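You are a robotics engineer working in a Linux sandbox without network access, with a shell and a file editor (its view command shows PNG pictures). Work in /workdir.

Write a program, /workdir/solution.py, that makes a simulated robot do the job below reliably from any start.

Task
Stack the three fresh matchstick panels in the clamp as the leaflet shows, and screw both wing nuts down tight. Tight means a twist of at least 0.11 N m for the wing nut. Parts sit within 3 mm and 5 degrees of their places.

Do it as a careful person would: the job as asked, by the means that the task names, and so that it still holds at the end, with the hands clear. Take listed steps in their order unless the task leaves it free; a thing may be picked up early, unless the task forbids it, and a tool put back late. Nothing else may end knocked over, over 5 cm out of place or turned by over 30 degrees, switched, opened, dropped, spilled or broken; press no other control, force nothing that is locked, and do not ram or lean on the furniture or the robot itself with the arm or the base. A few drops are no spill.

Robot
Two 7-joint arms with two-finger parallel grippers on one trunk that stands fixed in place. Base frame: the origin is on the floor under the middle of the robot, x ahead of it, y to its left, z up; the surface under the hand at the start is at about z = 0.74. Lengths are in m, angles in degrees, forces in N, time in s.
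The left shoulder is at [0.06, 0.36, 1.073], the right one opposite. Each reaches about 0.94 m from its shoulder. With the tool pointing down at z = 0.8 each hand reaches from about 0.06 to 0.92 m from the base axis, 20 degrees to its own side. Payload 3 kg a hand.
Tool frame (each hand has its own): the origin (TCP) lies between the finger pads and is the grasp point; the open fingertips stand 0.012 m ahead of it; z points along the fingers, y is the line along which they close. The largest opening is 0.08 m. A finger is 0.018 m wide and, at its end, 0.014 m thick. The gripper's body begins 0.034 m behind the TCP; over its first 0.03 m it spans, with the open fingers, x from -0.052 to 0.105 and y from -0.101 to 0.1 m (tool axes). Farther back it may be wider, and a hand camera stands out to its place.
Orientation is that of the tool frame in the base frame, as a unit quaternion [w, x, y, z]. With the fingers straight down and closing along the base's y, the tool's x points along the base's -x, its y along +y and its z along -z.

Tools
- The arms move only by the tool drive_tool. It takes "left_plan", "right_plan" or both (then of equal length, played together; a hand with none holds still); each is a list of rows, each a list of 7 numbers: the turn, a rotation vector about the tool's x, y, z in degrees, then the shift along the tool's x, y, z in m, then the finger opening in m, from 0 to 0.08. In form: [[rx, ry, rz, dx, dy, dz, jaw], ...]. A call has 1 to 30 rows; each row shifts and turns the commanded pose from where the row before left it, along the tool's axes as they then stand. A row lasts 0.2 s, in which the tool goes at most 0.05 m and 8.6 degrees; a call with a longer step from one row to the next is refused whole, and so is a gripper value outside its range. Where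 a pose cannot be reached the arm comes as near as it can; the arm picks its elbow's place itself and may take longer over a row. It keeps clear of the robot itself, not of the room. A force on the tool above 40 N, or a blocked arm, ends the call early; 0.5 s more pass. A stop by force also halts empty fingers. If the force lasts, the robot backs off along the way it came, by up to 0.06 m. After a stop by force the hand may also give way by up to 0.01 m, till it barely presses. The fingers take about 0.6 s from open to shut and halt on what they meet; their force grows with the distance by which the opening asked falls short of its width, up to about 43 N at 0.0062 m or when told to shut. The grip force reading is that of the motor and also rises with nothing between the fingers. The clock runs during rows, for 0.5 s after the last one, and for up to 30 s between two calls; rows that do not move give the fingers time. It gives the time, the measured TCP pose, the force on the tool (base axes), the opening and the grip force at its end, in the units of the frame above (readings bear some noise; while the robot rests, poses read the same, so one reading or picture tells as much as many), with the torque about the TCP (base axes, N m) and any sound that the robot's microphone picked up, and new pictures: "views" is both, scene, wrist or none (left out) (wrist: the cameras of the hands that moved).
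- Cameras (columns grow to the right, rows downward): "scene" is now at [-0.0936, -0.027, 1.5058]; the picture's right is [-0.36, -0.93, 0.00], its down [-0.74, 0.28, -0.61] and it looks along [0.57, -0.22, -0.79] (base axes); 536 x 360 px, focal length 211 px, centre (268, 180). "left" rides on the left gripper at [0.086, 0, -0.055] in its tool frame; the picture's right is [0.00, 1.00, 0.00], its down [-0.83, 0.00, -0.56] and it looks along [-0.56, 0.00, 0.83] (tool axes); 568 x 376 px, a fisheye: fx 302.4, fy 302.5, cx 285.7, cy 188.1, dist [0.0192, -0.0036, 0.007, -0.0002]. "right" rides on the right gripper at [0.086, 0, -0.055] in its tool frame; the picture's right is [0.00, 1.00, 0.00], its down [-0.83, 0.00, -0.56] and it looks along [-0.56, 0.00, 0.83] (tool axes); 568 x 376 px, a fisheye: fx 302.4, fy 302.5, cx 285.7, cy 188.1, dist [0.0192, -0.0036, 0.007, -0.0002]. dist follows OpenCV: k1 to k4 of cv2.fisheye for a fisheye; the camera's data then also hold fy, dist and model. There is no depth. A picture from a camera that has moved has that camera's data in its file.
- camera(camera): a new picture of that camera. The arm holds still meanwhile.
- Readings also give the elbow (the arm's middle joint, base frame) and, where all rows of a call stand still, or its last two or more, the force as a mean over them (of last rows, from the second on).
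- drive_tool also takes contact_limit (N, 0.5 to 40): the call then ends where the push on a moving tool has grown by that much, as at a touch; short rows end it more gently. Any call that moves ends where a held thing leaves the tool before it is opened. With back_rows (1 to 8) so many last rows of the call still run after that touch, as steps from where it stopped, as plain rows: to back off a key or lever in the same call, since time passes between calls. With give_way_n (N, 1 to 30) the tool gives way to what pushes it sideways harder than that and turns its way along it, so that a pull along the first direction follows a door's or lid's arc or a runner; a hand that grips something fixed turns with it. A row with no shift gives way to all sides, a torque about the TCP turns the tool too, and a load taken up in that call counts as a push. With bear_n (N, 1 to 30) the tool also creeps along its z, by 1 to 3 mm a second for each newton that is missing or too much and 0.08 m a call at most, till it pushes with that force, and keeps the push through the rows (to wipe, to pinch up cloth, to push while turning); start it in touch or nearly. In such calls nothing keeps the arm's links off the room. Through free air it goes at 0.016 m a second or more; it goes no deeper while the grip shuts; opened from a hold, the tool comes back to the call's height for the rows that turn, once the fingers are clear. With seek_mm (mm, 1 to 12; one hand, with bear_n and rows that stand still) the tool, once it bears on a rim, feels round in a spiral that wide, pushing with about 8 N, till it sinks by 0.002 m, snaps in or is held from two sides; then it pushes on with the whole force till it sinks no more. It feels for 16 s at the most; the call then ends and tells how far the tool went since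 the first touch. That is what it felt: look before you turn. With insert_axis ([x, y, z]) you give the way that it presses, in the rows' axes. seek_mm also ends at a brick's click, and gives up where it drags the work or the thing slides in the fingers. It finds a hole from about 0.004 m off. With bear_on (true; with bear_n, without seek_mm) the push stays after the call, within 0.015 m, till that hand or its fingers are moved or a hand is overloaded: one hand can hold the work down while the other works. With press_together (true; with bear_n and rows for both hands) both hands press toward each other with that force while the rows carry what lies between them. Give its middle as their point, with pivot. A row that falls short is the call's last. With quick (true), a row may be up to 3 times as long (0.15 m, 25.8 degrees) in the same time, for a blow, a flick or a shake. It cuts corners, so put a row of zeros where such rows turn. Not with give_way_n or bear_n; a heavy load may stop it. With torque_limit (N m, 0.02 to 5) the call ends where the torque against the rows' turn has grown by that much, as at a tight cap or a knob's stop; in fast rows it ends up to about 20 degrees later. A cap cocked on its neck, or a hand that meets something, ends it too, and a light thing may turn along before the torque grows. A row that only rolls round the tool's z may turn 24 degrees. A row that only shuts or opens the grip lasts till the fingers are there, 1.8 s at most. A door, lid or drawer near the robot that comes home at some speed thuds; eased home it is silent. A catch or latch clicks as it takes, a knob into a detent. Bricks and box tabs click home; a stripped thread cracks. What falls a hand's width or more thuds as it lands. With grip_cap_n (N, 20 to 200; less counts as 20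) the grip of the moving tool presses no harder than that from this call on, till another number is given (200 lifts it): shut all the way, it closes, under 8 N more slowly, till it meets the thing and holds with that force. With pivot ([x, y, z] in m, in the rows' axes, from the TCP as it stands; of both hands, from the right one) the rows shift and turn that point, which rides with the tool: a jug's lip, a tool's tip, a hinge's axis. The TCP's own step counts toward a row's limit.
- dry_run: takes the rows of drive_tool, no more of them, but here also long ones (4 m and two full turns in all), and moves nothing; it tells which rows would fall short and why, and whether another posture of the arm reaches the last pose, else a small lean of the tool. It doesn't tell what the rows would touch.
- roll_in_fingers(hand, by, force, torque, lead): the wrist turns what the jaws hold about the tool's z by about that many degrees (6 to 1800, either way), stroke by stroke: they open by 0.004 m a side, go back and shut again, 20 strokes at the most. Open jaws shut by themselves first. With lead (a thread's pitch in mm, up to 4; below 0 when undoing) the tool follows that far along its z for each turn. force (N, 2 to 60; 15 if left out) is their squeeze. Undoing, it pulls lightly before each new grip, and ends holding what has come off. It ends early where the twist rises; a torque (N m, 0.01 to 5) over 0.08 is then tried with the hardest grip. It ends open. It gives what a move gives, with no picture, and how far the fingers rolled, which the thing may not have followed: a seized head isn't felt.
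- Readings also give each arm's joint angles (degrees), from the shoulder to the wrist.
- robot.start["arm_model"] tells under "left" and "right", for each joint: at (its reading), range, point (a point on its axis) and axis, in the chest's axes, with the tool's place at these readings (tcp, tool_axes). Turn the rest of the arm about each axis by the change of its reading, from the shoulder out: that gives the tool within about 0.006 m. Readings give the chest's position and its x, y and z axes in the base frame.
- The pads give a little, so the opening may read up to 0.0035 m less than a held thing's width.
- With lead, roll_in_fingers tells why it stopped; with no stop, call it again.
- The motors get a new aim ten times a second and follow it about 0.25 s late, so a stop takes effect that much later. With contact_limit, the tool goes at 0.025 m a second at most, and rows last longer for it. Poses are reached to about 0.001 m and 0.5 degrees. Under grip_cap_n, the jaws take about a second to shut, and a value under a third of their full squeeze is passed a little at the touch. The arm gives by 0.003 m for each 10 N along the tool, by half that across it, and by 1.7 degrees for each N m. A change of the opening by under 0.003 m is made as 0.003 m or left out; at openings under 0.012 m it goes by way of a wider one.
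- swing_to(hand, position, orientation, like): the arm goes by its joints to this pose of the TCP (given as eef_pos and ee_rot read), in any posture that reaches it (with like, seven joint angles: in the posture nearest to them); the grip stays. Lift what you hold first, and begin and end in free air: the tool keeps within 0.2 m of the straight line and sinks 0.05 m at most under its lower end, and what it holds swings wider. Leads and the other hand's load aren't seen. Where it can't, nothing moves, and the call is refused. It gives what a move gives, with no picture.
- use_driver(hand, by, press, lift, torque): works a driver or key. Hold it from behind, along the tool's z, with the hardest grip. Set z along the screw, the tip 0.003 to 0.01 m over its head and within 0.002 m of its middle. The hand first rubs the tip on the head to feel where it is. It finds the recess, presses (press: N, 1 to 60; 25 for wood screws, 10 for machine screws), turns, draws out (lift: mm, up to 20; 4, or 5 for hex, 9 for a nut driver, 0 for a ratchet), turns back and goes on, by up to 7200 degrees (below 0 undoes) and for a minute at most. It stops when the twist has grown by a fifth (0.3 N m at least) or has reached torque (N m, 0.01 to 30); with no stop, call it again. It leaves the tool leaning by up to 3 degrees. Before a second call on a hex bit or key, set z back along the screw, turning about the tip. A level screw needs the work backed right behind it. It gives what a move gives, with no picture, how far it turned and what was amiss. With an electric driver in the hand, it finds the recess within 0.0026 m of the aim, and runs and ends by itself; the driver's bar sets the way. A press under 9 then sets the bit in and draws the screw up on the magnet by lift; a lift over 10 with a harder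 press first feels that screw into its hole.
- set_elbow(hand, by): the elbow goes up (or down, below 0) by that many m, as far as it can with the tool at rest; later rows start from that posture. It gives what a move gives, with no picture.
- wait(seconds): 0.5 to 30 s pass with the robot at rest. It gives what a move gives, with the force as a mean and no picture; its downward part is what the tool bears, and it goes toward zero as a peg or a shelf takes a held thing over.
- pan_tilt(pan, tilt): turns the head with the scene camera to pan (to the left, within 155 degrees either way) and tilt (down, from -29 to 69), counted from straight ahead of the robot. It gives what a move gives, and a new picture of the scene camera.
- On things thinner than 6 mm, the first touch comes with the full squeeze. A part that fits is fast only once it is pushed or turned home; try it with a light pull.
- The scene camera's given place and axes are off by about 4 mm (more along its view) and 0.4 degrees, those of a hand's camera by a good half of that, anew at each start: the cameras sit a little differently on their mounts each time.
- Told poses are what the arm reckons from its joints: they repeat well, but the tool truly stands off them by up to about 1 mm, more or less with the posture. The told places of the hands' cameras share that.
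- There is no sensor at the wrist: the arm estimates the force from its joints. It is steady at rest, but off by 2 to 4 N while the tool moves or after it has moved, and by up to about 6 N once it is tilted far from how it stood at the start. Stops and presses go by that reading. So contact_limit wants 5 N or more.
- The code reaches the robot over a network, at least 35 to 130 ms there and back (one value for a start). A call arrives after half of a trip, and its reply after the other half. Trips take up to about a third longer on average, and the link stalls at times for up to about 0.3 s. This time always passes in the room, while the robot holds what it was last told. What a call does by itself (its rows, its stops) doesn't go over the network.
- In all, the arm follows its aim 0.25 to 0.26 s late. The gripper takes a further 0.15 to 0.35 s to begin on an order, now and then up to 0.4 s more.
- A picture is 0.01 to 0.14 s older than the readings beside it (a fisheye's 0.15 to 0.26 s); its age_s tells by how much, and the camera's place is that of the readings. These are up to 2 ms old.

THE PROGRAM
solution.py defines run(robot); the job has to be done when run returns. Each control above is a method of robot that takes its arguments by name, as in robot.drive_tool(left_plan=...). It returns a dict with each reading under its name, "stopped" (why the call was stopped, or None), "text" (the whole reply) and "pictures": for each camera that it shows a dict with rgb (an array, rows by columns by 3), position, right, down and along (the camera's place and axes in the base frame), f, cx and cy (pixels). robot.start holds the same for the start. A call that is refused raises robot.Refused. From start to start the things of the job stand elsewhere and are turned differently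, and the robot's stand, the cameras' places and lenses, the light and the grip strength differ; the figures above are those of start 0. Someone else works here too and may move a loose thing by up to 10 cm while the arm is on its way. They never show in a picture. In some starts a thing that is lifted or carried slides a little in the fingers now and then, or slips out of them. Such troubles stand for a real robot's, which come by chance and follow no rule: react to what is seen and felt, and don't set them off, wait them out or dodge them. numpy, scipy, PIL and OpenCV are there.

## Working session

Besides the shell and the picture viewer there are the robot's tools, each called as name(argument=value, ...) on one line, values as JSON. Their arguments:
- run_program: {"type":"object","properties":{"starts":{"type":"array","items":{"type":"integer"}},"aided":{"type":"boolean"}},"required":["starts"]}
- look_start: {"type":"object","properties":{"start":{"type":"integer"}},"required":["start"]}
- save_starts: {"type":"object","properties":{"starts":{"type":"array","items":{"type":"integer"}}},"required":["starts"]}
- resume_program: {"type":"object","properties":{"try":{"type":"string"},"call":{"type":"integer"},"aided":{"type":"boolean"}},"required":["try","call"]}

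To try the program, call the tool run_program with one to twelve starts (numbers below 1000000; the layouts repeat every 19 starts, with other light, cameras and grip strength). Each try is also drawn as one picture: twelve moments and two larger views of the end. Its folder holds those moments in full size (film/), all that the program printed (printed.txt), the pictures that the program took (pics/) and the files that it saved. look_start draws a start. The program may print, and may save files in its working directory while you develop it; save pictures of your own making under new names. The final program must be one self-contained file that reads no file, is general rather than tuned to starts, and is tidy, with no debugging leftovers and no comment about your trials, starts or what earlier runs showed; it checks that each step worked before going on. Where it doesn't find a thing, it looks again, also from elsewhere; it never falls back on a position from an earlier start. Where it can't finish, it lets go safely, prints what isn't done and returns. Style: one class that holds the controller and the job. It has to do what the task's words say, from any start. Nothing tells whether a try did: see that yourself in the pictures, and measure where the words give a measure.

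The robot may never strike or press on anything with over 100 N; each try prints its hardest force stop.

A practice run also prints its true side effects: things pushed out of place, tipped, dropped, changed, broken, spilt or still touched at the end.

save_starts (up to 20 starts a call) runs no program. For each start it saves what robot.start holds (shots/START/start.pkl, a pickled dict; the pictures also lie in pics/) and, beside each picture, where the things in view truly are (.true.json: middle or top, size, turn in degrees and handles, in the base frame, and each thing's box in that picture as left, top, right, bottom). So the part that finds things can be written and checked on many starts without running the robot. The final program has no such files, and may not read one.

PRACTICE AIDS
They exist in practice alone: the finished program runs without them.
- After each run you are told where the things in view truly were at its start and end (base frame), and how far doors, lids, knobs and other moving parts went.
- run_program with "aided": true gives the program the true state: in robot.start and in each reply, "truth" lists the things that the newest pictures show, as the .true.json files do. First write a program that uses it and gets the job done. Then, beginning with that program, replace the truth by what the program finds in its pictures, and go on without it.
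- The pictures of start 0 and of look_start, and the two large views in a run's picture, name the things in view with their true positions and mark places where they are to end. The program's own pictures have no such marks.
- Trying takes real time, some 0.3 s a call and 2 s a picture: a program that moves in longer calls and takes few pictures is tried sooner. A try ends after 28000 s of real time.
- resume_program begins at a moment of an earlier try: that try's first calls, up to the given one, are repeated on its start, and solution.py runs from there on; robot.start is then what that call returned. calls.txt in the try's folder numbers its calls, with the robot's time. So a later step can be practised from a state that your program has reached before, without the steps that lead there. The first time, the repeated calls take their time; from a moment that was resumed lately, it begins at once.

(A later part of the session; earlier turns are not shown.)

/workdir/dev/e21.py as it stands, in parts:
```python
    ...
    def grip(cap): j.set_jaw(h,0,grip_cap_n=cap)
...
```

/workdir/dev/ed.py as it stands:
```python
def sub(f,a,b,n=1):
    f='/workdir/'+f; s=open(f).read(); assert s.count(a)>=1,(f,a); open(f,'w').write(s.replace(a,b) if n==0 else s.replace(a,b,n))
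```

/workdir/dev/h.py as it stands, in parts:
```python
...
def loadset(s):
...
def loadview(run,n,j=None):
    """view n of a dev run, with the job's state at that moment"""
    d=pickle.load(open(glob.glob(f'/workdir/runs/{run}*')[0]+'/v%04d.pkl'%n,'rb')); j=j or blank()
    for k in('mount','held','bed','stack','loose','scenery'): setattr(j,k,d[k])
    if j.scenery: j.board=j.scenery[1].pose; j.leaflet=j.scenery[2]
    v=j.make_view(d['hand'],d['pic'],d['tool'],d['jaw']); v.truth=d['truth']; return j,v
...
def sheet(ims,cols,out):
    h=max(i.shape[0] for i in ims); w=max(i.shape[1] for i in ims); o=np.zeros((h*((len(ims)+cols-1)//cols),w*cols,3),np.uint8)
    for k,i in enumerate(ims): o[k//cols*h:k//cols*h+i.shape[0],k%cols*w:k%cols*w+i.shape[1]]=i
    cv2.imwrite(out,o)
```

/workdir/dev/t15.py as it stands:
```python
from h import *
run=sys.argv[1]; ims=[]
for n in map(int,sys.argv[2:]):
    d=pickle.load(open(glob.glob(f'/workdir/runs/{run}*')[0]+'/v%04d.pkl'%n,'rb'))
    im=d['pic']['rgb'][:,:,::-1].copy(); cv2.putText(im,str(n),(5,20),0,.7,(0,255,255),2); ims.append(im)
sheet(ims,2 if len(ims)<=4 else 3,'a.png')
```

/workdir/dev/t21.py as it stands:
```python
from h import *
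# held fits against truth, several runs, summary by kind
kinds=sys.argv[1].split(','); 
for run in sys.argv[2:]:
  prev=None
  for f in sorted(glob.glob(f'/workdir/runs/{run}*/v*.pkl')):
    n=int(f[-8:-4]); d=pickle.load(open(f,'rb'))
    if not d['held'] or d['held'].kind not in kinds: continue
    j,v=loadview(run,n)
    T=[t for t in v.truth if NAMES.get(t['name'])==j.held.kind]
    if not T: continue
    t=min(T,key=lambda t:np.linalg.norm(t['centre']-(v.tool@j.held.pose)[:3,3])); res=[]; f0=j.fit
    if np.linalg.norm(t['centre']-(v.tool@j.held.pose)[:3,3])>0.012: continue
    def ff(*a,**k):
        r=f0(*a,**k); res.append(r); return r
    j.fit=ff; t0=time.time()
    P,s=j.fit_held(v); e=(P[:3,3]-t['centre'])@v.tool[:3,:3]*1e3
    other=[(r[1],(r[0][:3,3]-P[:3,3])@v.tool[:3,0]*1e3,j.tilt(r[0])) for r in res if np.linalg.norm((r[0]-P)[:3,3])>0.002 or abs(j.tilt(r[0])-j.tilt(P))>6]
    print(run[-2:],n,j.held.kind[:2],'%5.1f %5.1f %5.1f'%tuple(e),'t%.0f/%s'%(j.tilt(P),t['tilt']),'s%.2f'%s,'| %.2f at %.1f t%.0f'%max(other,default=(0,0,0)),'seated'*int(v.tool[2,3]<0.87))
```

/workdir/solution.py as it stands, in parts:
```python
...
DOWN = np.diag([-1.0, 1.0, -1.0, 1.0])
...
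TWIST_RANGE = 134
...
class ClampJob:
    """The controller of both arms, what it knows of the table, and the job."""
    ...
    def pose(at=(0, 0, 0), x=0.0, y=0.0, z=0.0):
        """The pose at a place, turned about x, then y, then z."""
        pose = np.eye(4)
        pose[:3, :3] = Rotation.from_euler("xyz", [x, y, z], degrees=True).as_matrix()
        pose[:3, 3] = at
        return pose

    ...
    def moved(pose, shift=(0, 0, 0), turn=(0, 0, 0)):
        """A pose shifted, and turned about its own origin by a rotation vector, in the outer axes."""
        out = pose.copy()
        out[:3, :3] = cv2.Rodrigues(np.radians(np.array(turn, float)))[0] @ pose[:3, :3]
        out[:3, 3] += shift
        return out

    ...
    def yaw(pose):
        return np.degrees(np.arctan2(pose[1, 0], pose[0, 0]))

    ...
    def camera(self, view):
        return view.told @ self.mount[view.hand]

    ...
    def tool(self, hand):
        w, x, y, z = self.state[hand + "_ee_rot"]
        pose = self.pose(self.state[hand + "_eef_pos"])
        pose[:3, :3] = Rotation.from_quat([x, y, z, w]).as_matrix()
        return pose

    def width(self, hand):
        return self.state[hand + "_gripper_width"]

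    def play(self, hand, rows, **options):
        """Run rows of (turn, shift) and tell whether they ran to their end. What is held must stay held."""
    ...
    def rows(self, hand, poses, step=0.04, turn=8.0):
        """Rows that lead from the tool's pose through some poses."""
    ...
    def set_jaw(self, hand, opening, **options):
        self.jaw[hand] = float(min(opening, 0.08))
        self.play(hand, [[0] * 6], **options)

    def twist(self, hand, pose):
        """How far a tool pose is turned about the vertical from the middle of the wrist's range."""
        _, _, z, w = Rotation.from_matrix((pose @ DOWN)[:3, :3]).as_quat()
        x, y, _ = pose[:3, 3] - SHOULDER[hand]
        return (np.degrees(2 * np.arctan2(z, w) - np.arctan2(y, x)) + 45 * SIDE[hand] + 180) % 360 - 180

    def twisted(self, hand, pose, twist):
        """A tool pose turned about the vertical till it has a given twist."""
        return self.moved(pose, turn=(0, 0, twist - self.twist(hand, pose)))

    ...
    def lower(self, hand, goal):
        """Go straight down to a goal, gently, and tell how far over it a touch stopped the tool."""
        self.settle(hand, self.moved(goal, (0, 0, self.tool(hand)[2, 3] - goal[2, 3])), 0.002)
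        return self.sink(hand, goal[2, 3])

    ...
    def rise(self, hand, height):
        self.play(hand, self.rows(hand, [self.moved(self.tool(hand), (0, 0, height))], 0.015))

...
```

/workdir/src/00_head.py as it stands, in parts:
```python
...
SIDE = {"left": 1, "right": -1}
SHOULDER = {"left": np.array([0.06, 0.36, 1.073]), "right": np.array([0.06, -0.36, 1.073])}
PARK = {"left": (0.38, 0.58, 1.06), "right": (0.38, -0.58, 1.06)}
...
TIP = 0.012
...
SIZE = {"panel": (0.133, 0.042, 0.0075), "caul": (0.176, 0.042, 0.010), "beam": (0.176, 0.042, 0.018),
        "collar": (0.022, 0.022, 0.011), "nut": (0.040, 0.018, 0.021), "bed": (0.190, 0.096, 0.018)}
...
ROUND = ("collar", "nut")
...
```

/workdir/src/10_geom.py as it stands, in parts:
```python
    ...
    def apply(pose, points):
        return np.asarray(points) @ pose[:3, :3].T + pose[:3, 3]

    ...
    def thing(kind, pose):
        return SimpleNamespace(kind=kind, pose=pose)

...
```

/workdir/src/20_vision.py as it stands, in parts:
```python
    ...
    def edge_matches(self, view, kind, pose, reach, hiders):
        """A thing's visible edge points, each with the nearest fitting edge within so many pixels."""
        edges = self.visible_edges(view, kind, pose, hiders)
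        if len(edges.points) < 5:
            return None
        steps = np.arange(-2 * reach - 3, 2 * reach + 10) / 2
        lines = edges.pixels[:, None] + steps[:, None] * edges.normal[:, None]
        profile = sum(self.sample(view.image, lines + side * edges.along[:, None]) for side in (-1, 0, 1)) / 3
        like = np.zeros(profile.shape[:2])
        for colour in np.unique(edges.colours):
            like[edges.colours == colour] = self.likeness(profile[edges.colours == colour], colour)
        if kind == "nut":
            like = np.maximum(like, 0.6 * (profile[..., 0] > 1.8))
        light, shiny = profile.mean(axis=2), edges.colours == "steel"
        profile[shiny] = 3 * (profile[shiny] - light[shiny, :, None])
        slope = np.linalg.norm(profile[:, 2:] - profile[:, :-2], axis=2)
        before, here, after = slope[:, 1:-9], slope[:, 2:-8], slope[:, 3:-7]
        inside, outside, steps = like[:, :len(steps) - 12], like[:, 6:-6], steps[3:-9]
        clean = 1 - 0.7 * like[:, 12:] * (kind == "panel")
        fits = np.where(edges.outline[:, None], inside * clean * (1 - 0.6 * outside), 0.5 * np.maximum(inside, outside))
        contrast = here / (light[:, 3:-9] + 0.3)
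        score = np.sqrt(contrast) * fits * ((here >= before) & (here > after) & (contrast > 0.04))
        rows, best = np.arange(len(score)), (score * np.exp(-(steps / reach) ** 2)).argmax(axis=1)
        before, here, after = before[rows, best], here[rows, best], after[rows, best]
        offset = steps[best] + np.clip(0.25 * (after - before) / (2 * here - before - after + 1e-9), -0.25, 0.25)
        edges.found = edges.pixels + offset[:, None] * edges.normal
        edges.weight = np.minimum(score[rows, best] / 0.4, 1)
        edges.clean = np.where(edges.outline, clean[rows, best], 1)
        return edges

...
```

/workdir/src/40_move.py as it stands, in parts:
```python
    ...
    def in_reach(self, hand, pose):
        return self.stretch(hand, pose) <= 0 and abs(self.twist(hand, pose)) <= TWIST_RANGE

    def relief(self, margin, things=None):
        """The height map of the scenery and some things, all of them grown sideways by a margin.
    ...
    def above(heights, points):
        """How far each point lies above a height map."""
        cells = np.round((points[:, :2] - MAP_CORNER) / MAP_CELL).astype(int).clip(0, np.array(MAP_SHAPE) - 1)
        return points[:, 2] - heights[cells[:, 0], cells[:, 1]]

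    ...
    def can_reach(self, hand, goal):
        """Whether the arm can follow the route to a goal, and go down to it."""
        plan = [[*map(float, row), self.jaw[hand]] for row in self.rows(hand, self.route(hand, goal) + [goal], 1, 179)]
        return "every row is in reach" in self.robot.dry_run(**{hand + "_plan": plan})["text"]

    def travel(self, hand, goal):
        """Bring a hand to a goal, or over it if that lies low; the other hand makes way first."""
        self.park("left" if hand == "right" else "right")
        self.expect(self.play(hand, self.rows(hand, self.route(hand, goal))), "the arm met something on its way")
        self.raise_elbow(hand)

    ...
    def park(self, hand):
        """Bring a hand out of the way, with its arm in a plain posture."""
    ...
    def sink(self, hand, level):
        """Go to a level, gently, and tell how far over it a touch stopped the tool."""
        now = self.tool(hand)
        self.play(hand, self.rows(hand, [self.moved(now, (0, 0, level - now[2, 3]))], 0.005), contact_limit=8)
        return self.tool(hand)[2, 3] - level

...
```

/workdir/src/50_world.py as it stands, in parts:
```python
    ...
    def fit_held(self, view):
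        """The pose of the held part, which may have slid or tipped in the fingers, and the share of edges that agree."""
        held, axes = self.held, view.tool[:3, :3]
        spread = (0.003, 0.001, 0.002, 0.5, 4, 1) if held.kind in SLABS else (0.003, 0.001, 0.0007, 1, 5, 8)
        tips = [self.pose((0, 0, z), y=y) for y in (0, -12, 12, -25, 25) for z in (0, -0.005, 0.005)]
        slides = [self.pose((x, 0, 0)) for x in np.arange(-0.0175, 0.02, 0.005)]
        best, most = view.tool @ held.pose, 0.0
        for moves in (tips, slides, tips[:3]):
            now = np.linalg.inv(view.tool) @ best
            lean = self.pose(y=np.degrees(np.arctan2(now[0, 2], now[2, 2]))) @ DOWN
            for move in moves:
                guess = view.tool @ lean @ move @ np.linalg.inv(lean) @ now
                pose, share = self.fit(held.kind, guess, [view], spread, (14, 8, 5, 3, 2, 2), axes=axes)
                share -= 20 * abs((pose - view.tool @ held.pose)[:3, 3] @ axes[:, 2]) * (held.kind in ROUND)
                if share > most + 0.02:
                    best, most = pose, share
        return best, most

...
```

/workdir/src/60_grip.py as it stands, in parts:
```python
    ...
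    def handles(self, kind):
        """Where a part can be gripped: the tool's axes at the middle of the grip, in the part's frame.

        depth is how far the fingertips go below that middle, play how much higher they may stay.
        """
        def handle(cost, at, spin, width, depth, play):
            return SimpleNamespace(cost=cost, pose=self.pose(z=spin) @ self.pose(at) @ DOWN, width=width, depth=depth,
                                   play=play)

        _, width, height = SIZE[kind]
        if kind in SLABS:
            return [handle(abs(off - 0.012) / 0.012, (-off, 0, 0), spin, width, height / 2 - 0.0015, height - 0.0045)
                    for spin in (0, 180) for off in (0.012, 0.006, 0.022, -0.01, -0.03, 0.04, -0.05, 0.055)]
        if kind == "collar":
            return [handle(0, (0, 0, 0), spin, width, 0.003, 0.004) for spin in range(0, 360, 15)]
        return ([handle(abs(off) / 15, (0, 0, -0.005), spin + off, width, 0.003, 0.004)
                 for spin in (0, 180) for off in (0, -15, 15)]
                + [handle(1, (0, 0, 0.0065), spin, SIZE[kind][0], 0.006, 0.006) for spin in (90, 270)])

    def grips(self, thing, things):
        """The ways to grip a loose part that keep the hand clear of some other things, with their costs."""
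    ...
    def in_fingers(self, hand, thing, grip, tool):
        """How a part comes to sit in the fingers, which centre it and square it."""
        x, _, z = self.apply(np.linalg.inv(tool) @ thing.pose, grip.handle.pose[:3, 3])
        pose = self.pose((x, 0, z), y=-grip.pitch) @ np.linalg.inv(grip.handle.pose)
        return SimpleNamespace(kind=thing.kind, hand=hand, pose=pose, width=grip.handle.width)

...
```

```bash
cd /workdir && cat > dev/e23.py <<'E'


def run(robot):
    j=ClampJob(robot); h='right'; j.jaw[h]=0.056
    def nuts():
        r=robot.camera(camera='scene'); T=sorted([t for t in r['truth'] if t['name']=='wing nut'],key=lambda t:t['centre'][1])
        return ' '.join('%s'%(t['yaw']) for t in T)
    def show(): print('t%.0f yaw%.1f T%.2f w%.1f | %s'%(j.state['clock'],j.yaw(j.tool(h)),j.state[h+'_torque'][2],j.width(h)*1e3,nuts()))
    j.set_jaw(h,0,grip_cap_n=20); j.play(h,[[0,0,5,0,0,0]]*7)
    for k in range(14):
        j.play(h,[[0,0,3,0,0,0]])
        if j.state[h+'_torque'][2]>0.5: break
    show(); j.set_jaw(h,0.056); j.rise(h,0.035)
    g=j.pose((0.5385,-0.0968,0.856),z=-114+180-90)@DOWN
    g=j.pose((0.5385,-0.0968,0.856),z=-114)@DOWN; tw=TWIST_RANGE-(TWIST_RANGE-j.twist(h,g))%180; g=j.twisted(h,g,tw); print(tw,j.twist(h,j.tool(h)))
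    j.play(h,j.rows(h,[j.moved(g,(0,0,0.035))])); j.lower(h,g); show()
    j.set_jaw(h,0,grip_cap_n=20); show()
    for k in range(26):
        j.play(h,[[0,0,5,0,0,0]]); show()
        if j.state[h+'_torque'][2]>0.5: break
    j.set_jaw(h,0.056); show(); j.rise(h,0.035)
    for k in range(9):
        j.state=robot.wait(seconds=30 if k>2 else 10); show()
E
cat src/*.py dev/e23.py > solution.py
```

```text
(no output)
```

resume_program(try="027_start0", call=521, aided=true)

```text
start 0: the program ran to its end; ended at 1242 s after 82 calls; force stops 0; side effects: none; picture: runs/029_start0/film.png
truly, at the start (base frame, m): fresh panel middle [0.614, 0.065, 0.766], turned -90.0 degrees; caul middle [0.534, -0.41, 0.767], turned -90.0 degrees; fresh panel middle [0.524, 0.065, 0.766], turned -90.0 degrees; caul middle [0.444, -0.41, 0.767], turned -90.0 degrees; fresh panel middle [0.434, 0.065, 0.766], turned -90.0 degrees; clamp beam middle [0.609, -0.5, 0.761], turned -89.0 degrees; collar middle [0.636, -0.229, 0.757], turned 120.0 degrees; collar middle [0.706, -0.312, 0.745], turned 169.0 degrees; wing nut middle [0.345, -0.172, 0.748], turned 90.0 degrees; wing nut middle [0.378, -0.234, 0.762], turned 47.0 degrees; clamp bed middle [0.539, -0.17, 0.803], turned -90.0 degrees; clamp kit board middle [0.524, -0.17, 0.751], turned -90.0 degrees; clamp kit leaflet middle [0.834, -0.187, 0.873], turned -84.0 degrees
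truly, at the end (base frame, m): fresh panel middle [0.54, -0.171, 0.773], turned -90.0 degrees; caul middle [0.539, -0.17, 0.782], turned 90.0 degrees; fresh panel middle [0.54, -0.171, 0.808], turned -90.0 degrees; caul middle [0.539, -0.17, 0.799], turned -90.0 degrees; fresh panel middle [0.54, -0.169, 0.79], turned -90.0 degrees; clamp beam middle [0.54, -0.17, 0.82], turned -90.0 degrees; collar middle [0.54, -0.098, 0.835], turned 5.0 degrees; collar middle [0.539, -0.241, 0.835], turned -143.0 degrees; wing nut middle [0.539, -0.242, 0.851], turned -31.0 degrees; wing nut middle [0.539, -0.098, 0.851], turned 161.0 degrees; clamp bed middle [0.539, -0.17, 0.803], turned -90.0 degrees; clamp kit board middle [0.524, -0.17, 0.751], turned -90.0 degrees; clamp kit leaflet middle [0.834, -0.187, 0.873], turned -84.0 degrees
t992 yaw-69.1 T0.66 w17.6 | -31.0 -114.0
-7.813091972423138 50.437222081286876
t998 yaw-114.0 T0.01 w55.6 | -31.0 -114.0
t1001 yaw-114.0 T0.02 w17.4 | -31.0 -114.0
t1002 yaw-118.9 T0.07 w17.2 | -31.0 -114.0
t1004 yaw-123.8 T-0.01 w17.0 | -31.0 -114.0
t1004 yaw-128.8 T0.04 w16.6 | -31.0 -114.0
t1005 yaw-133.9 T0.10 w16.4 | -31.0 -114.0
t1006 yaw-138.7 T0.06 w16.4 | -31.0 -117.0
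t1007 yaw-143.6 T0.08 w16.4 | -31.0 -121.0
t1008 yaw-148.8 T0.06 w16.4 | -31.0 -126.0
t1009 yaw-153.8 T0.08 w16.4 | -31.0 -131.0
t1010 yaw-158.8 T0.14 w16.4 | -31.0 -136.0
t1010 yaw-163.8 T0.18 w16.4 | -31.0 -141.0
t1011 yaw-168.9 T0.12 w16.4 | -31.0 -146.0
t1012 yaw-173.8 T0.22 w16.4 | -31.0 -150.0
t1013 yaw-178.6 T0.16 w16.4 | -31.0 -155.0
t1014 yaw176.6 T0.21 w16.4 | -31.0 -160.0
t1015 yaw171.4 T0.22 w16.4 | -31.0 -165.0
t1016 yaw166.4 T0.13 w16.4 | -31.0 -170.0
t1017 yaw161.4 T0.10 w16.4 | -31.0 -174.0
t1017 yaw156.5 T0.24 w16.4 | -31.0 -179.0
t1018 yaw151.4 T0.17 w16.4 | -31.0 176.0
t1019 yaw146.5 T0.24 w16.4 | -31.0 173.0
t1020 yaw141.5 T0.13 w16.8 | -31.0 173.0
t1021 yaw136.5 T0.39 w17.2 | -31.0 171.0
t1022 yaw131.2 T0.25 w17.0 | -31.0 166.0
t1023 yaw126.6 T0.30 w17.0 | -31.0 161.0
t1024 yaw122.8 T1.03 w17.6 | -31.0 161.0
t1025 yaw121.2 T-0.01 w55.6 | -31.0 161.0
t1037 yaw121.2 T-0.18 w55.6 | -31.0 161.0
t1048 yaw121.2 T-0.18 w55.6 | -31.0 161.0
t1058 yaw121.2 T-0.18 w55.6 | -31.0 161.0
t1089 yaw121.2 T-0.17 w55.6 | -31.0 161.0
t1120 yaw121.2 T-0.17 w55.6 | -31.0 161.0
t1150 yaw121.2 T-0.17 w55.6 | -31.0 161.0
t1181 yaw121.2 T-0.17 w55.6 | -31.0 161.0
t1212 yaw121.2 T-0.18 w55.6 | -31.0 161.0
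t1242 yaw121.2 T-0.18 w55.6 | -31.0 161.0
```

```bash
cd /workdir && cat > dev/e24.py <<'E'


def run(robot):
    j=ClampJob(robot); h='right'; j.jaw[h]=0.056
    def nuts():
        r=robot.camera(camera='scene'); T=sorted([t for t in r['truth'] if t['name']=='wing nut'],key=lambda t:t['centre'][1])
        return ' '.join('%s'%(t['yaw']) for t in T)
    def show(): print('yaw%.1f T%.2f w%.1f | %s'%(j.yaw(j.tool(h)),j.state[h+'_torque'][2],j.width(h)*1e3,nuts()),[l for l in j.state['text'].split('\n') if 'sound' in l or 'heard' in l or 'micro' in l or 'crack' in l] or '')
    j.set_jaw(h,0,grip_cap_n=200); j.play(h,[[0,0,5,0,0,0]]*6)
    for k in range(16):
        j.play(h,[[0,0,2.5,0,0,0]]); show()
        if j.state[h+'_torque'][2]>2.5: break
    j.set_jaw(h,0.056); show(); j.rise(h,0.035)
E
cat src/*.py dev/e24.py > solution.py
```

```text
(no output)
```

resume_program(try="027_start0", call=521, aided=true)

```text
start 0: the program ran to its end; ended at 999 s after 21 calls; force stops 0; side effects: none; picture: runs/030_start0/film.png
truly, at the start (base frame, m): fresh panel middle [0.614, 0.065, 0.766], turned -90.0 degrees; caul middle [0.534, -0.41, 0.767], turned -90.0 degrees; fresh panel middle [0.524, 0.065, 0.766], turned -90.0 degrees; caul middle [0.444, -0.41, 0.767], turned -90.0 degrees; fresh panel middle [0.434, 0.065, 0.766], turned -90.0 degrees; clamp beam middle [0.609, -0.5, 0.761], turned -89.0 degrees; collar middle [0.636, -0.229, 0.757], turned 120.0 degrees; collar middle [0.706, -0.312, 0.745], turned 169.0 degrees; wing nut middle [0.345, -0.172, 0.748], turned 90.0 degrees; wing nut middle [0.378, -0.234, 0.762], turned 47.0 degrees; clamp bed middle [0.539, -0.17, 0.803], turned -90.0 degrees; clamp kit board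 middle [0.524, -0.17, 0.751], turned -90.0 degrees; clamp kit leaflet middle [0.834, -0.187, 0.873], turned -84.0 degrees
truly, at the end (base frame, m): fresh panel middle [0.54, -0.171, 0.773], turned -90.0 degrees; caul middle [0.539, -0.17, 0.782], turned 90.0 degrees; fresh panel middle [0.54, -0.171, 0.808], turned -90.0 degrees; caul middle [0.539, -0.171, 0.799], turned -90.0 degrees; fresh panel middle [0.54, -0.169, 0.79], turned -90.0 degrees; clamp beam middle [0.539, -0.17, 0.821], turned -90.0 degrees; collar middle [0.539, -0.098, 0.835], turned 6.0 degrees; collar middle [0.539, -0.242, 0.835], turned -142.0 degrees; wing nut middle [0.539, -0.242, 0.851], turned -31.0 degrees; wing nut middle [0.539, -0.098, 0.851], turned -114.0 degrees; clamp bed middle [0.539, -0.17, 0.803], turned -90.0 degrees; clamp kit board middle [0.524, -0.17, 0.751], turned -90.0 degrees; clamp kit leaflet middle [0.834, -0.187, 0.873], turned -84.0 degrees
yaw-64.6 T0.38 w16.6 | -31.0 -114.0 
yaw-66.6 T0.60 w16.8 | -31.0 -114.0 
yaw-68.0 T0.95 w17.0 | -31.0 -114.0 
yaw-69.6 T1.57 w17.6 | -32.0 -114.0 
yaw-71.8 T1.96 w18.4 | -32.0 -114.0 
yaw-73.9 T2.02 w19.8 | -32.0 -114.0 
yaw-76.0 T2.24 w21.2 | -32.0 -114.0 
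yaw-78.2 T2.54 w22.4 | -32.0 -114.0 
yaw-82.7 T0.10 w55.6 | -31.0 -114.0
```

```bash
cd /workdir/dev && head -12 ../runs/027_start9/notes.txt | cut -c1-420; cat > t24.py <<'E'
from h import *
ims=[]
for s in map(int,sys.argv[1:]):
    j,V,things=loadset(s)
    im=np.full((500,700,3),255,np.uint8); 
    bed=[t for t in things if t[0]=='bed'][0][1]
    def px(p): return np.c_[350-(p[:,1]-bed[1,3])*1400,300-(p[:,0]-bed[0,3])*1400].astype(np.int32)
    for k,p,t in things:
        if k in j.models and k not in('leaflet',):
            for so in j.models[k].solids: cv2.polylines(im,[cv2.convexHull(px(j.apply(p,so)))],True,{'beam':(200,0,0),'nut':(0,150,200)}.get(k,(0,0,0)))
            if k in ROUND+('beam',): cv2.putText(im,'t%s'%t['tilt'],tuple(px(p[None,:3,3])[0]+(15,0)),0,.5,(0,0,255))
    cv2.putText(im,str(s),(5,20),0,.7,(0,0,255),2); ims.append(im)
sheet(ims,2,'a.png')
E
ls ../data; python3 t24.py 9 12 6 14
```

```text
[0] == make_room putting on a panel t 0.0 real 0
[33] stock beam(582 -110 761 y93 t0), caul(394 -409 767 y90 t0), caul(484 -409 767 y90 t0), panel(564 64 766 y-90 t0), panel(474 64 766 y-90 t0), panel(384 64 766 y-90 t0), nut(304 -169 750 y-113 t86), nut(554 -314 762 y-85 t0), collar(341 -282 758 y1 t0), collar(428 -26 758 y-2 t0)
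[40] examined r beam (583 -110 761) y92.8 t0 err [0.6 0.1 0. ] y-0.2 truetilt 0 score 0.87
[64] stock beam(582 -110 761 y93 t0), caul(394 -409 767 y90 t0), caul(484 -408 767 y90 t0), panel(384 65 766 y-90 t0), panel(473 65 766 y-90 t0), panel(564 64 766 y-90 t0), nut(306 -169 749 y-111 t91), nut(554 -314 762 y-86 t0), collar(428 -26 758 y3 t0), collar(341 -283 758 y97 t0)
[68] examined r beam (582 -109 761) y92.9 t0 err [0.4 0.7 0. ] y-0.1 truetilt 0 score 0.87
[92] stock beam(582 -110 761 y93 t0), caul(484 -410 767 y90 t0), caul(394 -410 767 y90 t0), panel(564 64 766 y-90 t0), panel(474 64 766 y-90 t0), panel(384 64 766 y-90 t0), nut(554 -314 762 y95 t0), nut(305 -169 749 y-111 t88), collar(341 -283 758 y-1 t0), collar(428 -27 758 y1 t0)
[96] examined r beam (582 -109 761) y92.9 t0 err [0.4 0.6 0. ] y-0.1 truetilt 0 score 0.87
[120] stock beam(582 -110 761 y93 t0), caul(394 -409 767 y90 t0), caul(484 -409 767 y90 t0), panel(384 65 766 y-90 t0), panel(474 64 766 y-90 t0), panel(564 65 766 y-90 t0), nut(305 -169 749 y-112 t90), nut(554 -314 762 y95 t0), collar(341 -282 758 y-0 t0), collar(428 -26 758 y-2 t0)
[124] examined r beam (582 -110 761) y92.8 t0 err [ 0.5 -0.   0. ] y-0.2 truetilt 0 score 0.87
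[148] stock beam(582 -110 761 y93 t0), caul(395 -409 767 y90 t0), caul(484 -409 767 y90 t0), panel(384 65 766 y-90 t0), panel(474 65 766 y-90 t0), panel(564 65 766 y-90 t0), nut(306 -169 749 y-110 t91), nut(554 -314 762 y95 t0), collar(428 -26 758 y-0 t0), collar(341 -283 758 y137 t0)
[153] examined r beam (582 -110 761) y92.9 t0 err [0.4 0.4 0. ] y-0.1 truetilt 0 score 0.86
[177] stock beam(582 -110 761 y93 t0), caul(394 -410 767 y90 t0), caul(484 -409 767 y90 t0), panel(564 64 766 y-90 t0), panel(473 64 766 y-90 t0), panel(384 63 766 y-90 t0), nut(554 -314 762 y95 t0), nut(306 -165 760 y43 t85), collar(341 -283 758 y1 t0), collar(428 -27 758 y-0 t0)
0.pkl
1.pkl
10.pkl
11.pkl
12.pkl
13.pkl
14.pkl
15.pkl
16.pkl
17.pkl
2.pkl
3.pkl
4.pkl
5.pkl
6.pkl
7.pkl
8.pkl
9.pkl
```

View /workdir/dev/a.png

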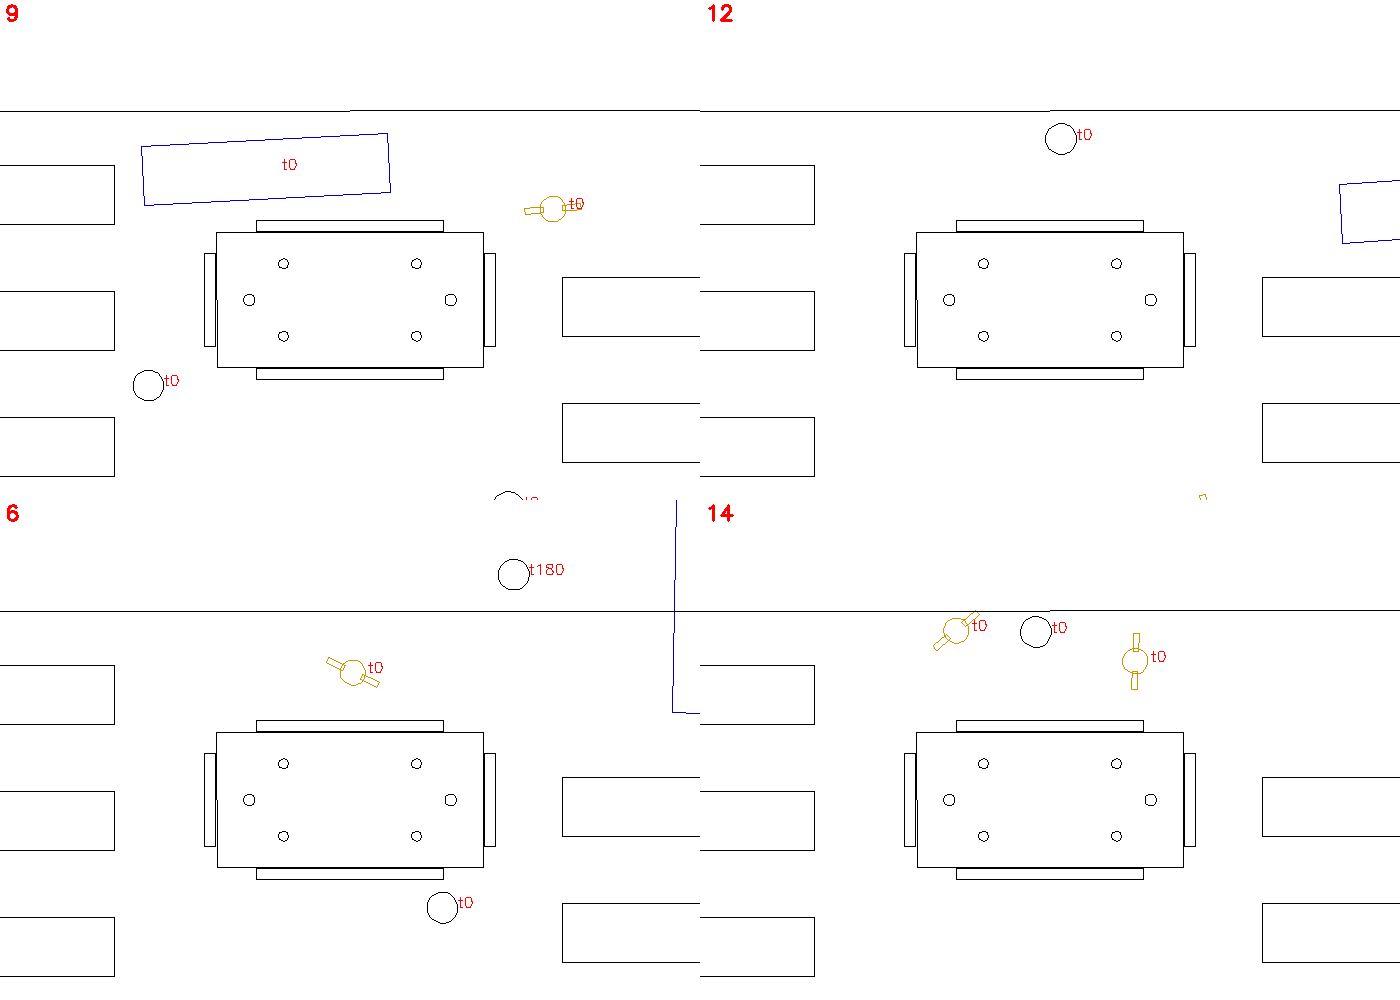

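```bash
cd /workdir/dev && cat > t25.py <<'E'
from h import *
j,v=loadview('027_start9',40)
print('leaflet',j.leaflet.pose[:3,3],j.yaw(j.leaflet.pose),'board',j.board[:3,3])
b=[t for t in j.loose if t.kind=='beam'][0]; others=[t for t in j.loose if t is not b]
H=j.relief(0.002,others)
for h in j.handles('beam'):
    tool=b.pose@h.pose@j.pose((0,0,h.depth-TIP)); f=j.finger+(0,0.026,0)
    P=np.vstack([j.body,f,f*(1,-1,1)]); a=j.above(H,j.apply(tool,P)); k=a.argmin()
    print(tool[:3,3]*1e3,round(j.yaw(tool)),'room %.1f'%(a[k]*1e3),'tool pt',P[k]*1e3,'at',j.apply(tool,P[k])*1e3,[round(j.twist(x,tool)) for x in SIDE])
print([(round(g.cost,1),[j.in_reach(x,g.pose) for x in SIDE]) for g in j.grips(b,others)])
E
python3 t25.py; python3 t15.py 027_start9 38 40; grep dry ../runs/027_start9/log.txt | head -5
```

```text
leaflet [ 0.68 -0.07  0.74] -9.999999999999998 board [ 0.47 -0.17  0.75]
[ 582.11 -122.31  765.5 ] -87 room -51.3 tool pt [-22.    89.71 -36.39] at [ 491.45 -104.62  801.89] [-180, 23]
[ 581.82 -116.31  765.5 ] -87 room -55.7 tool pt [-16.58  89.71 -32.  ] at [ 491.42 -104.04  797.5 ] [-180, 23]
[ 582.59 -132.3   765.5 ] -87 room -24.2 tool pt [-16.58  63.13 -32.  ] at [ 518.74 -118.75  797.5 ] [-179, 24]
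[ 581.06 -100.33  765.5 ] -87 room -55.7 tool pt [ -9.35  89.71 -32.  ] at [491.   -95.27 797.5 ] [179, 21]
[580.1  -80.36 765.5 ] -87 room -55.7 tool pt [ 10.52  89.71 -32.  ] at [491.   -95.14 797.5 ] [178, 19]
[ 583.45 -150.28  765.5 ] -87 room -31.5 tool pt [  34. -103.  -32.] at [ 687.95 -179.32  797.5 ] [-178, 26]
[579.15 -60.38 765.5 ] -87 room -55.7 tool pt [ 34.    89.71 -32.  ] at [491.17 -98.62 797.5 ] [177, 18]
[ 584.16 -165.26  765.5 ] -87 room -39.6 tool pt [  34. -103.  -32.] at [ 688.67 -194.3   797.5 ] [-177, 27]
[580.96 -98.34 765.5 ] 93 room -55.7 tool pt [ -2.13 -89.71 -32.  ] at [ 491.46 -104.75  797.5 ] [-1, -159]
[ 581.25 -104.33  765.5 ] 93 room -55.7 tool pt [  5.1  -89.71 -32.  ] at [ 491.4  -103.52  797.5 ] [-1, -158]
[580.49 -88.35 765.5 ] 93 room -55.7 tool pt [ -9.35 -96.35 -32.  ] at [ 484.69 -102.29  797.5 ] [-2, -160]
[ 582.01 -120.31  765.5 ] 93 room -55.7 tool pt [ 24.97 -96.35 -32.  ] at [484.58 -99.97 797.5 ] [0, -157]
[ 582.97 -140.29  765.5 ] 93 room -24.2 tool pt [ 17.74 -69.77 -32.  ] at [ 512.43 -125.9   797.5 ] [1, -155]
[579.63 -70.37 765.5 ] 93 room -55.7 tool pt [-16.58 -89.71 -32.  ] at [490.81 -91.21 797.5 ] [-3, -161]
[ 583.92 -160.26  765.5 ] 93 room -31.5 tool pt [-22. 103. -32.] at [ 687.86 -177.32  797.5 ] [3, -153]
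[578.91 -55.38 765.5 ] 93 room 1.5 tool pt [-9. 26. 12.] at [605.31 -63.13 753.5 ] [-4, -163]
[(np.float64(5.1), [np.True_, np.False_]), (np.float64(6.6), [np.True_, np.False_]), (np.float64(8.7), [np.True_, np.False_]), (np.float64(9.9), [np.True_, np.False_]), (np.float64(10.2), [np.True_, np.False_]), (np.float64(11.4), [np.True_, np.False_])]
41 dry_run left hand would fall short: row 20, 21, 22, 23, 24, 25, 26, 27 (row 20: the arm would meet the other arm; short by 0.016 m and 1.0 degrees; no clear p
42 dry_run left hand would fall short: row 21, 22, 23, 24, 25, 26, 27 (row 21: the arm would meet the other arm; short by 0.023 m and 2.0 degrees; no clear postu
43 dry_run left hand would fall short: row 20, 21, 22, 23, 24, 25, 26, 27 (row 20: the arm would meet the other arm; short by 0.016 m and 1.0 degrees; no clear p
44 dry_run left hand would fall short: row 20, 21, 22, 23, 24, 25, 26, 27 (row 20: the arm would meet the other arm; short by 0.03 m and 2.0 degrees; no clear po
45 dry_run left hand would fall short: row 21, 22, 23, 24, 25, 26, 27 (row 21: the arm would meet the other arm; short by 0.023 m and 2.0 degrees; no clear postu
```

View /workdir/dev/a.png

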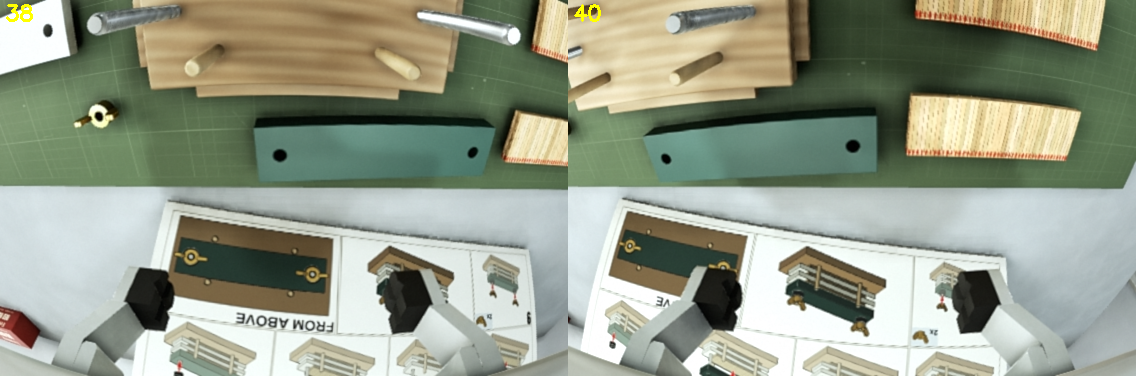

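```bash
cd /workdir && grep -E "^(19[1-9]|20[0-2]|12[2-9]|13[0-1]|21[0-9]) " runs/027_start4/log.txt | cut -c1-150
```

```text
122 r 5 {} [0.5891, -0.2325, 0.8969] F [1.0, 0.5, -0.2] T [0.06, -0.09, 0.04] w 0.0409 j [-17  17  30 -66] 238.4  
123 r 6 {'contact_limit': 8} [0.5895, -0.2324, 0.8707] F [0.0, 1.0, 0.9] T [0.05, -0.14, 0.13] w 0.0409 j [-18  20  30 -63] 240.2  
124 r 1 {} [0.5888, -0.2327, 0.8707] F [0.5, 2.3, 0.6] T [0.04, -0.09, 0.13] w 0.0409 j [-18  20  31 -64] 241.0  
125 r 1 {} [0.5888, -0.2328, 0.8706] F [0.4, 2.6, 0.6] T [0.06, -0.09, 0.14] w 0.0409 j [-18  20  31 -64] 241.8  
126 r 1 {} [0.5889, -0.2328, 0.8705] F [-0.1, 1.3, 0.6] T [0.04, -0.24, 0.07] w 0.0409 j [-18  20  31 -64] 242.7  
127 r 1 {} [0.5893, -0.2321, 0.8712] F [-0.2, 0.3, 0.2] T [0.01, -0.23, 0.07] w 0.0409 j [-18  20  31 -64] 243.5  
128 r 1 {} [0.5888, -0.2328, 0.8713] F [0.0, 0.5, -0.2] T [0.0, -0.2, -0.05] w 0.0409 j [-18  20  31 -64] 244.3  
129 r 1 {} [0.5888, -0.2324, 0.8711] F [0.0, 0.9, -0.5] T [-0.09, -0.26, 0.0] w 0.0409 j [-18  20  31 -64] 245.2  
130 r 14 {'contact_limit': 8} [0.5892, -0.2328, 0.8114] F [-0.7, -0.2, 1.1] T [0.13, -0.34, 0.08] w 0.0409 j [-14  28  26 -60] 248.8 stopped in row 14
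131 r 12 {'contact_limit': 8} [0.589, -0.2322, 0.8701] F [1.7, 0.3, -0.5] T [-0.02, 0.01, 0.07] w 0.0409 j [-17  20  30 -64] 251.8  
191 camera 49
192 r 5 {} [0.5906, -0.233, 0.9043] F [-0.7, 1.1, -2.3] T [0.07, -0.34, 0.14] w 0.0427 j [-21  16  34 -67] 347.1  
193 r 6 {'contact_limit': 8} [0.59, -0.2326, 0.8796] F [0.5, 2.1, -0.4] T [-0.26, -0.14, 0.18] w 0.0427 j [-22  20  34 -64] 348.9  
194 r 1 {} [0.5901, -0.2329, 0.8794] F [0.4, 2.1, -0.8] T [-0.04, -0.18, 0.16] w 0.0427 j [-22  20  35 -64] 349.7  
195 r 1 {} [0.5906, -0.2332, 0.8787] F [0.5, 1.5, -0.7] T [-0.06, -0.13, 0.11] w 0.0427 j [-22  20  35 -64] 350.5  
196 r 1 {} [0.5904, -0.2333, 0.8794] F [0.3, 1.2, -1.5] T [-0.1, -0.13, 0.09] w 0.0427 j [-22  20  35 -64] 351.4  
197 r 1 {} [0.5893, -0.2329, 0.8791] F [0.5, 0.1, -1.2] T [0.02, 0.05, 0.11] w 0.0427 j [-22  20  35 -64] 352.2  
198 r 1 {} [0.5896, -0.2332, 0.879] F [0.5, 0.0, -1.2] T [0.09, -0.03, 0.03] w 0.0427 j [-22  20  34 -64] 353.1  
199 r 1 {} [0.5896, -0.2332, 0.8787] F [1.2, 0.5, -0.7] T [0.04, 0.03, 0.09] w 0.0427 j [-22  20  34 -64] 353.9  
200 r 1 {} [0.5913, -0.2331, 0.8791] F [0.4, 0.1, -1.8] T [-0.07, -0.06, 0.14] w 0.0427 j [-22  20  35 -64] 354.8  
201 r 10 {'contact_limit': 8} [0.5904, -0.2329, 0.8634] F [0.0, 0.7, -0.1] T [0.1, -0.15, 0.0] w 0.0427 j [-20  22  33 -63] 356.4 stopped in row 5 (ri
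202 r 4 {'contact_limit': 8} [0.5904, -0.2324, 0.879] F [0.4, -0.2, -2.2] T [0.05, -0.21, 0.08] w 0.0427 j [-22  20  34 -64] 357.8  
210 r 4 {'contact_limit': 8} [0.5895, -0.2341, 0.8789] F [1.0, 0.5, -1.3] T [0.04, -0.13, 0.04] w 0.0425 j [-22  20  35 -64] 368.9  
211 r 1 {} [0.5904, -0.2324, 0.8791] F [1.5, 0.0, -1.1] T [0.14, -0.04, 0.02] w 0.0425 j [-22  20  35 -64] 369.7  
212 r 1 {} [0.5904, -0.2327, 0.8791] F [1.7, 0.3, -0.9] T [0.11, -0.02, -0.01] w 0.0425 j [-22  20  35 -64] 370.6  
213 r 1 {} [0.5909, -0.233, 0.8788] F [1.8, 0.1, -1.4] T [0.05, -0.01, -0.03] w 0.0425 j [-22  20  35 -64] 371.4  
214 r 1 {} [0.5909, -0.233, 0.8788] F [1.7, 0.1, -1.2] T [0.06, -0.02, -0.03] w 0.0425 j [-22  20  35 -64] 372.2  
215 r 1 {} [0.5909, -0.2333, 0.8796] F [1.5, 0.1, -1.5] T [0.08, -0.04, 0.0] w 0.0425 j [-22  20  35 -64] 373.0  
216 r 1 {} [0.5907, -0.234, 0.879] F [1.6, 0.2, -1.5] T [0.07, 0.08, 0.07] w 0.0425 j [-22  20  35 -64] 373.9  
217 r 1 {} [0.5911, -0.233, 0.8787] F [1.9, 0.3, -1.9] T [0.02, 0.04, 0.01] w 0.0425 j [-22  20  35 -64] 374.8  
218 r 10 {'contact_limit': 8} [0.5903, -0.2327, 0.8632] F [1.9, 0.2, -0.6] T [0.13, -0.01, 0.03] w 0.0425 j [-21  22  33 -62] 376.4 stopped in row 5 (
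219 r 4 {'contact_limit': 8} [0.591, -0.2333, 0.8792] F [2.6, 0.4, -1.0] T [0.08, 0.08, 0.16] w 0.0425 j [-22  20  35 -64] 377.8  
```

```bash
cd /workdir/dev && python3 - <<'E'
from ed import sub
# edge profile: sample the colour a little farther inside as well
sub('src/20_vision.py','steps = np.arange(-2 * reach - 3, 2 * reach + 10) / 2','steps = np.arange(-2 * reach - 6, 2 * reach + 10) / 2')
sub('src/20_vision.py','''        before, here, after = slope[:, 1:-9], slope[:, 2:-8], slope[:, 3:-7]
        inside, outside, steps = like[:, :len(steps) - 12], like[:, 6:-6], steps[3:-9]
        clean = 1 - 0.7 * like[:, 12:] * (kind == "panel")
''','''        before, here, after = slope[:, 4:-9], slope[:, 5:-8], slope[:, 6:-7]
        inside, outside, steps = like[:, 3:-12], like[:, 9:-6], steps[6:-9]
        if kind in ("beam", "collar"):
            inside = np.maximum(inside, like[:, :-15])
        clean = 1 - 0.7 * like[:, 15:] * (kind == "panel")
''')
sub('src/20_vision.py','light[:, 3:-9] + 0.3','light[:, 6:-9] + 0.3')
# roll
sub('src/60_grip.py','''        """How a part comes to sit in the fingers, which centre it and square it."""
        x, _, z = self.apply(np.linalg.inv(tool) @ thing.pose, grip.handle.pose[:3, 3])
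        pose = self.pose((x, 0, z), y=-grip.pitch) @ np.linalg.inv(grip.handle.pose)
''','''        """How a part comes to sit in the fingers, which centre it, and square it if it is a small one."""
        frame = np.linalg.inv(tool) @ thing.pose @ grip.handle.pose
        if thing.kind in ROUND:
            frame = self.pose(frame[:3, 3], y=-grip.pitch)
        pose = self.moved(frame, (0, -frame[1, 3], 0)) @ np.linalg.inv(grip.handle.pose)
''')
sub('src/50_world.py','spread = (0.003, 0.001, 0.002, 0.5, 4, 1) if','spread = (0.003, 0.001, 0.002, 1.5, 4, 1) if')
sub('src/60_grip.py','(0.012, 0.006, 0.022, -0.01, -0.03, 0.04, -0.05, 0.055)','(0.012, 0.006, 0.022, -0.01, -0.03, 0.04, -0.05, 0.055, -0.07, 0.07)\n                    if abs(off) < length / 2 - 0.01')
sub('src/60_grip.py','_, width, height = SIZE[kind]','length, width, height = SIZE[kind]')
sub('src/60_grip.py','spin, SIZE[kind][0], 0.006','spin, length, 0.006')
sub('src/40_move.py','''        """Whether the arm can follow the route to a goal, and go down to it."""
''','''        """Whether the arm can follow the route to a goal, and go down to it, once the other has made way."""
        self.park(OTHER[hand])
''')
sub('src/40_move.py','self.park("left" if hand == "right" else "right")','self.park(OTHER[hand])')
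sub('src/00_head.py','SHOULDER = {','OTHER = {"left": "right", "right": "left"}\nSHOULDER = {')
sub('src/40_move.py','''        """Go to a level, gently, and tell how far over it a touch stopped the tool."""
        now = self.tool(hand)
        self.play(hand, self.rows(hand, [self.moved(now, (0, 0, level - now[2, 3]))], 0.005), contact_limit=8)
''','''        """Go to a level, very gently at first and at last, and tell how far over it a touch stopped the tool."""
        now, rows = self.tool(hand), []
        whole = level - now[2, 3]
        first, last = np.clip(whole / 2, -0.006, 0), np.clip(whole / 2, -0.005, 0)
        for way, step in ((first, 0.002), (whole - first - last, 0.005), (last, 0.0013)):
            rows += self.rows(hand, [self.moved(now, (0, 0, way))], step) if way else []
        self.play(hand, rows, contact_limit=8)
''')
E
export OMP_NUM_THREADS=1; python3 t21.py beam,collar 027_start4 > a.txt & python3 t21.py beam,collar 027_start1 027_start0 > b.txt; wait; cat a.txt b.txt
```

```text
t4 189 be  -0.3   0.2   0.6 t2/10 s0.85 | 0.71 at 20.5 t1 
t4 191 be  -0.4   0.1   0.8 t0/10 s0.75 | 0.67 at 20.6 t1 
t4 204 be  -0.7   0.7   0.6 t1/11 s0.80 | 0.69 at 20.5 t1 
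t4 206 be   0.1  -0.0   1.0 t1/10 s0.79 | 0.70 at 20.1 t1 
t4 243 be  -0.2  -0.1  -0.2 t7/8 s1.00 | 0.70 at 20.6 t1 
t4 245 be  -0.5   0.7  -0.3 t7/8 s0.95 | 0.70 at 20.5 t2 
t4 265 be   0.0   0.1   0.3 t1/4 s0.88 | 0.67 at 17.2 t1 seated
t4 281 co  -0.3   0.5   0.1 t0/0 s0.94 | 0.94 at 3.2 t1 
t4 283 co  -0.5   0.4   0.2 t0/0 s0.97 | 0.81 at 4.3 t4 
t4 323 co   0.5   0.1  -0.3 t0/0 s0.96 | 0.96 at 3.4 t1 
t4 325 co   1.6  -0.2  -1.2 t0/0 s0.93 | 0.86 at -5.0 t5 
t4 362 co  -0.6  -0.3  -0.8 t1/1 s0.92 | 0.94 at 3.3 t1 
t4 365 co   0.5   0.7  -0.5 t1/0 s0.96 | 0.98 at -3.1 t1 
t4 370 co  -0.1   0.2  -0.9 t2/0 s0.78 | 0.68 at -0.3 t9 seated
t4 386 co  -0.2   0.7  -0.5 t0/0 s0.94 | 0.86 at 4.3 t4 
t4 388 co  -0.1  -0.0  -0.8 t0/0 s0.97 | 0.79 at 5.0 t64 
t4 427 co  -0.8   0.3  -0.7 t0/0 s0.96 | 0.93 at 3.4 t1 
t4 429 co   0.6  -0.0  -1.1 t1/0 s0.95 | 0.80 at -5.0 t7 
t4 467 co  -0.7   0.5  -0.8 t1/1 s0.93 | 0.92 at 3.2 t1 
t4 470 co   0.9   0.7  -0.5 t1/1 s0.95 | 0.96 at -2.9 t2 
t4 474 co   0.2   0.3  -0.5 t1/0 s0.72 | 0.64 at 0.5 t12 seated
t1 216 be  -0.9  -0.0   0.5 t6/6 s0.99 | 0.71 at 9.1 t6 
t1 218 be  -1.1  -0.2   0.1 t6/6 s0.97 | 0.73 at 20.1 t6 
t1 222 be  -0.5   0.5   1.0 t0/0 s0.89 | 0.69 at -4.4 t1 seated
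t1 238 co  -1.4   0.2   0.3 t1/0 s0.95 | 0.96 at -3.4 t0 
t1 240 co  -1.1  -0.5   0.4 t0/0 s0.98 | 0.98 at -3.0 t0 
t1 244 co  -1.0   0.1   0.2 t0/0 s0.88 | 0.56 at -5.5 t10 seated
t1 260 co  -2.0   0.2   0.6 t9/10 s0.97 | 0.91 at -3.5 t8 
t1 262 co  -0.8   0.1  -0.9 t9/10 s0.96 | 0.99 at -3.7 t9 
t1 267 co  -2.4   0.0   0.7 t0/0 s0.64 | 0.45 at -4.4 t28 seated
t0 213 be  -1.0   0.7  -0.5 t0/0 s1.00 | 0.72 at 20.3 t0 
t0 215 be  -1.1   0.1  -0.1 t1/0 s0.94 | 0.67 at 20.3 t1 
t0 220 be  -0.4  -0.0  -0.3 t1/0 s0.75 | 0.74 at -2.7 t1 seated
t0 223 be  -0.3  -0.1   0.4 t0/0 s0.98 | 0.72 at -3.2 t0 
t0 225 be  -0.7   0.4  -0.8 t0/0 s0.99 | 0.72 at 20.3 t0 
t0 229 be  -0.9  -0.4  -0.7 t1/1 s0.79 | 0.76 at -2.4 t1 seated
t0 275 co  -1.4  -0.4  -0.6 t0/0 s0.96 | 0.95 at -2.8 t0 
t0 277 co  -1.3  -0.4  -0.5 t1/1 s0.95 | 0.97 at -2.8 t0 
t0 281 co  -1.5   0.9  -0.4 t1/0 s0.86 | 0.50 at -5.9 t14 seated
t0 297 co  -0.7   0.3  -0.8 t7/172 s0.99 | 1.00 at -2.9 t8 
t0 299 co  -0.7  -0.2   0.2 t7/172 s0.95 | 0.93 at -2.9 t7 
t0 303 co  -0.4   0.2  -0.9 t2/177 s0.83 | 0.54 at -12.2 t6 seated
```

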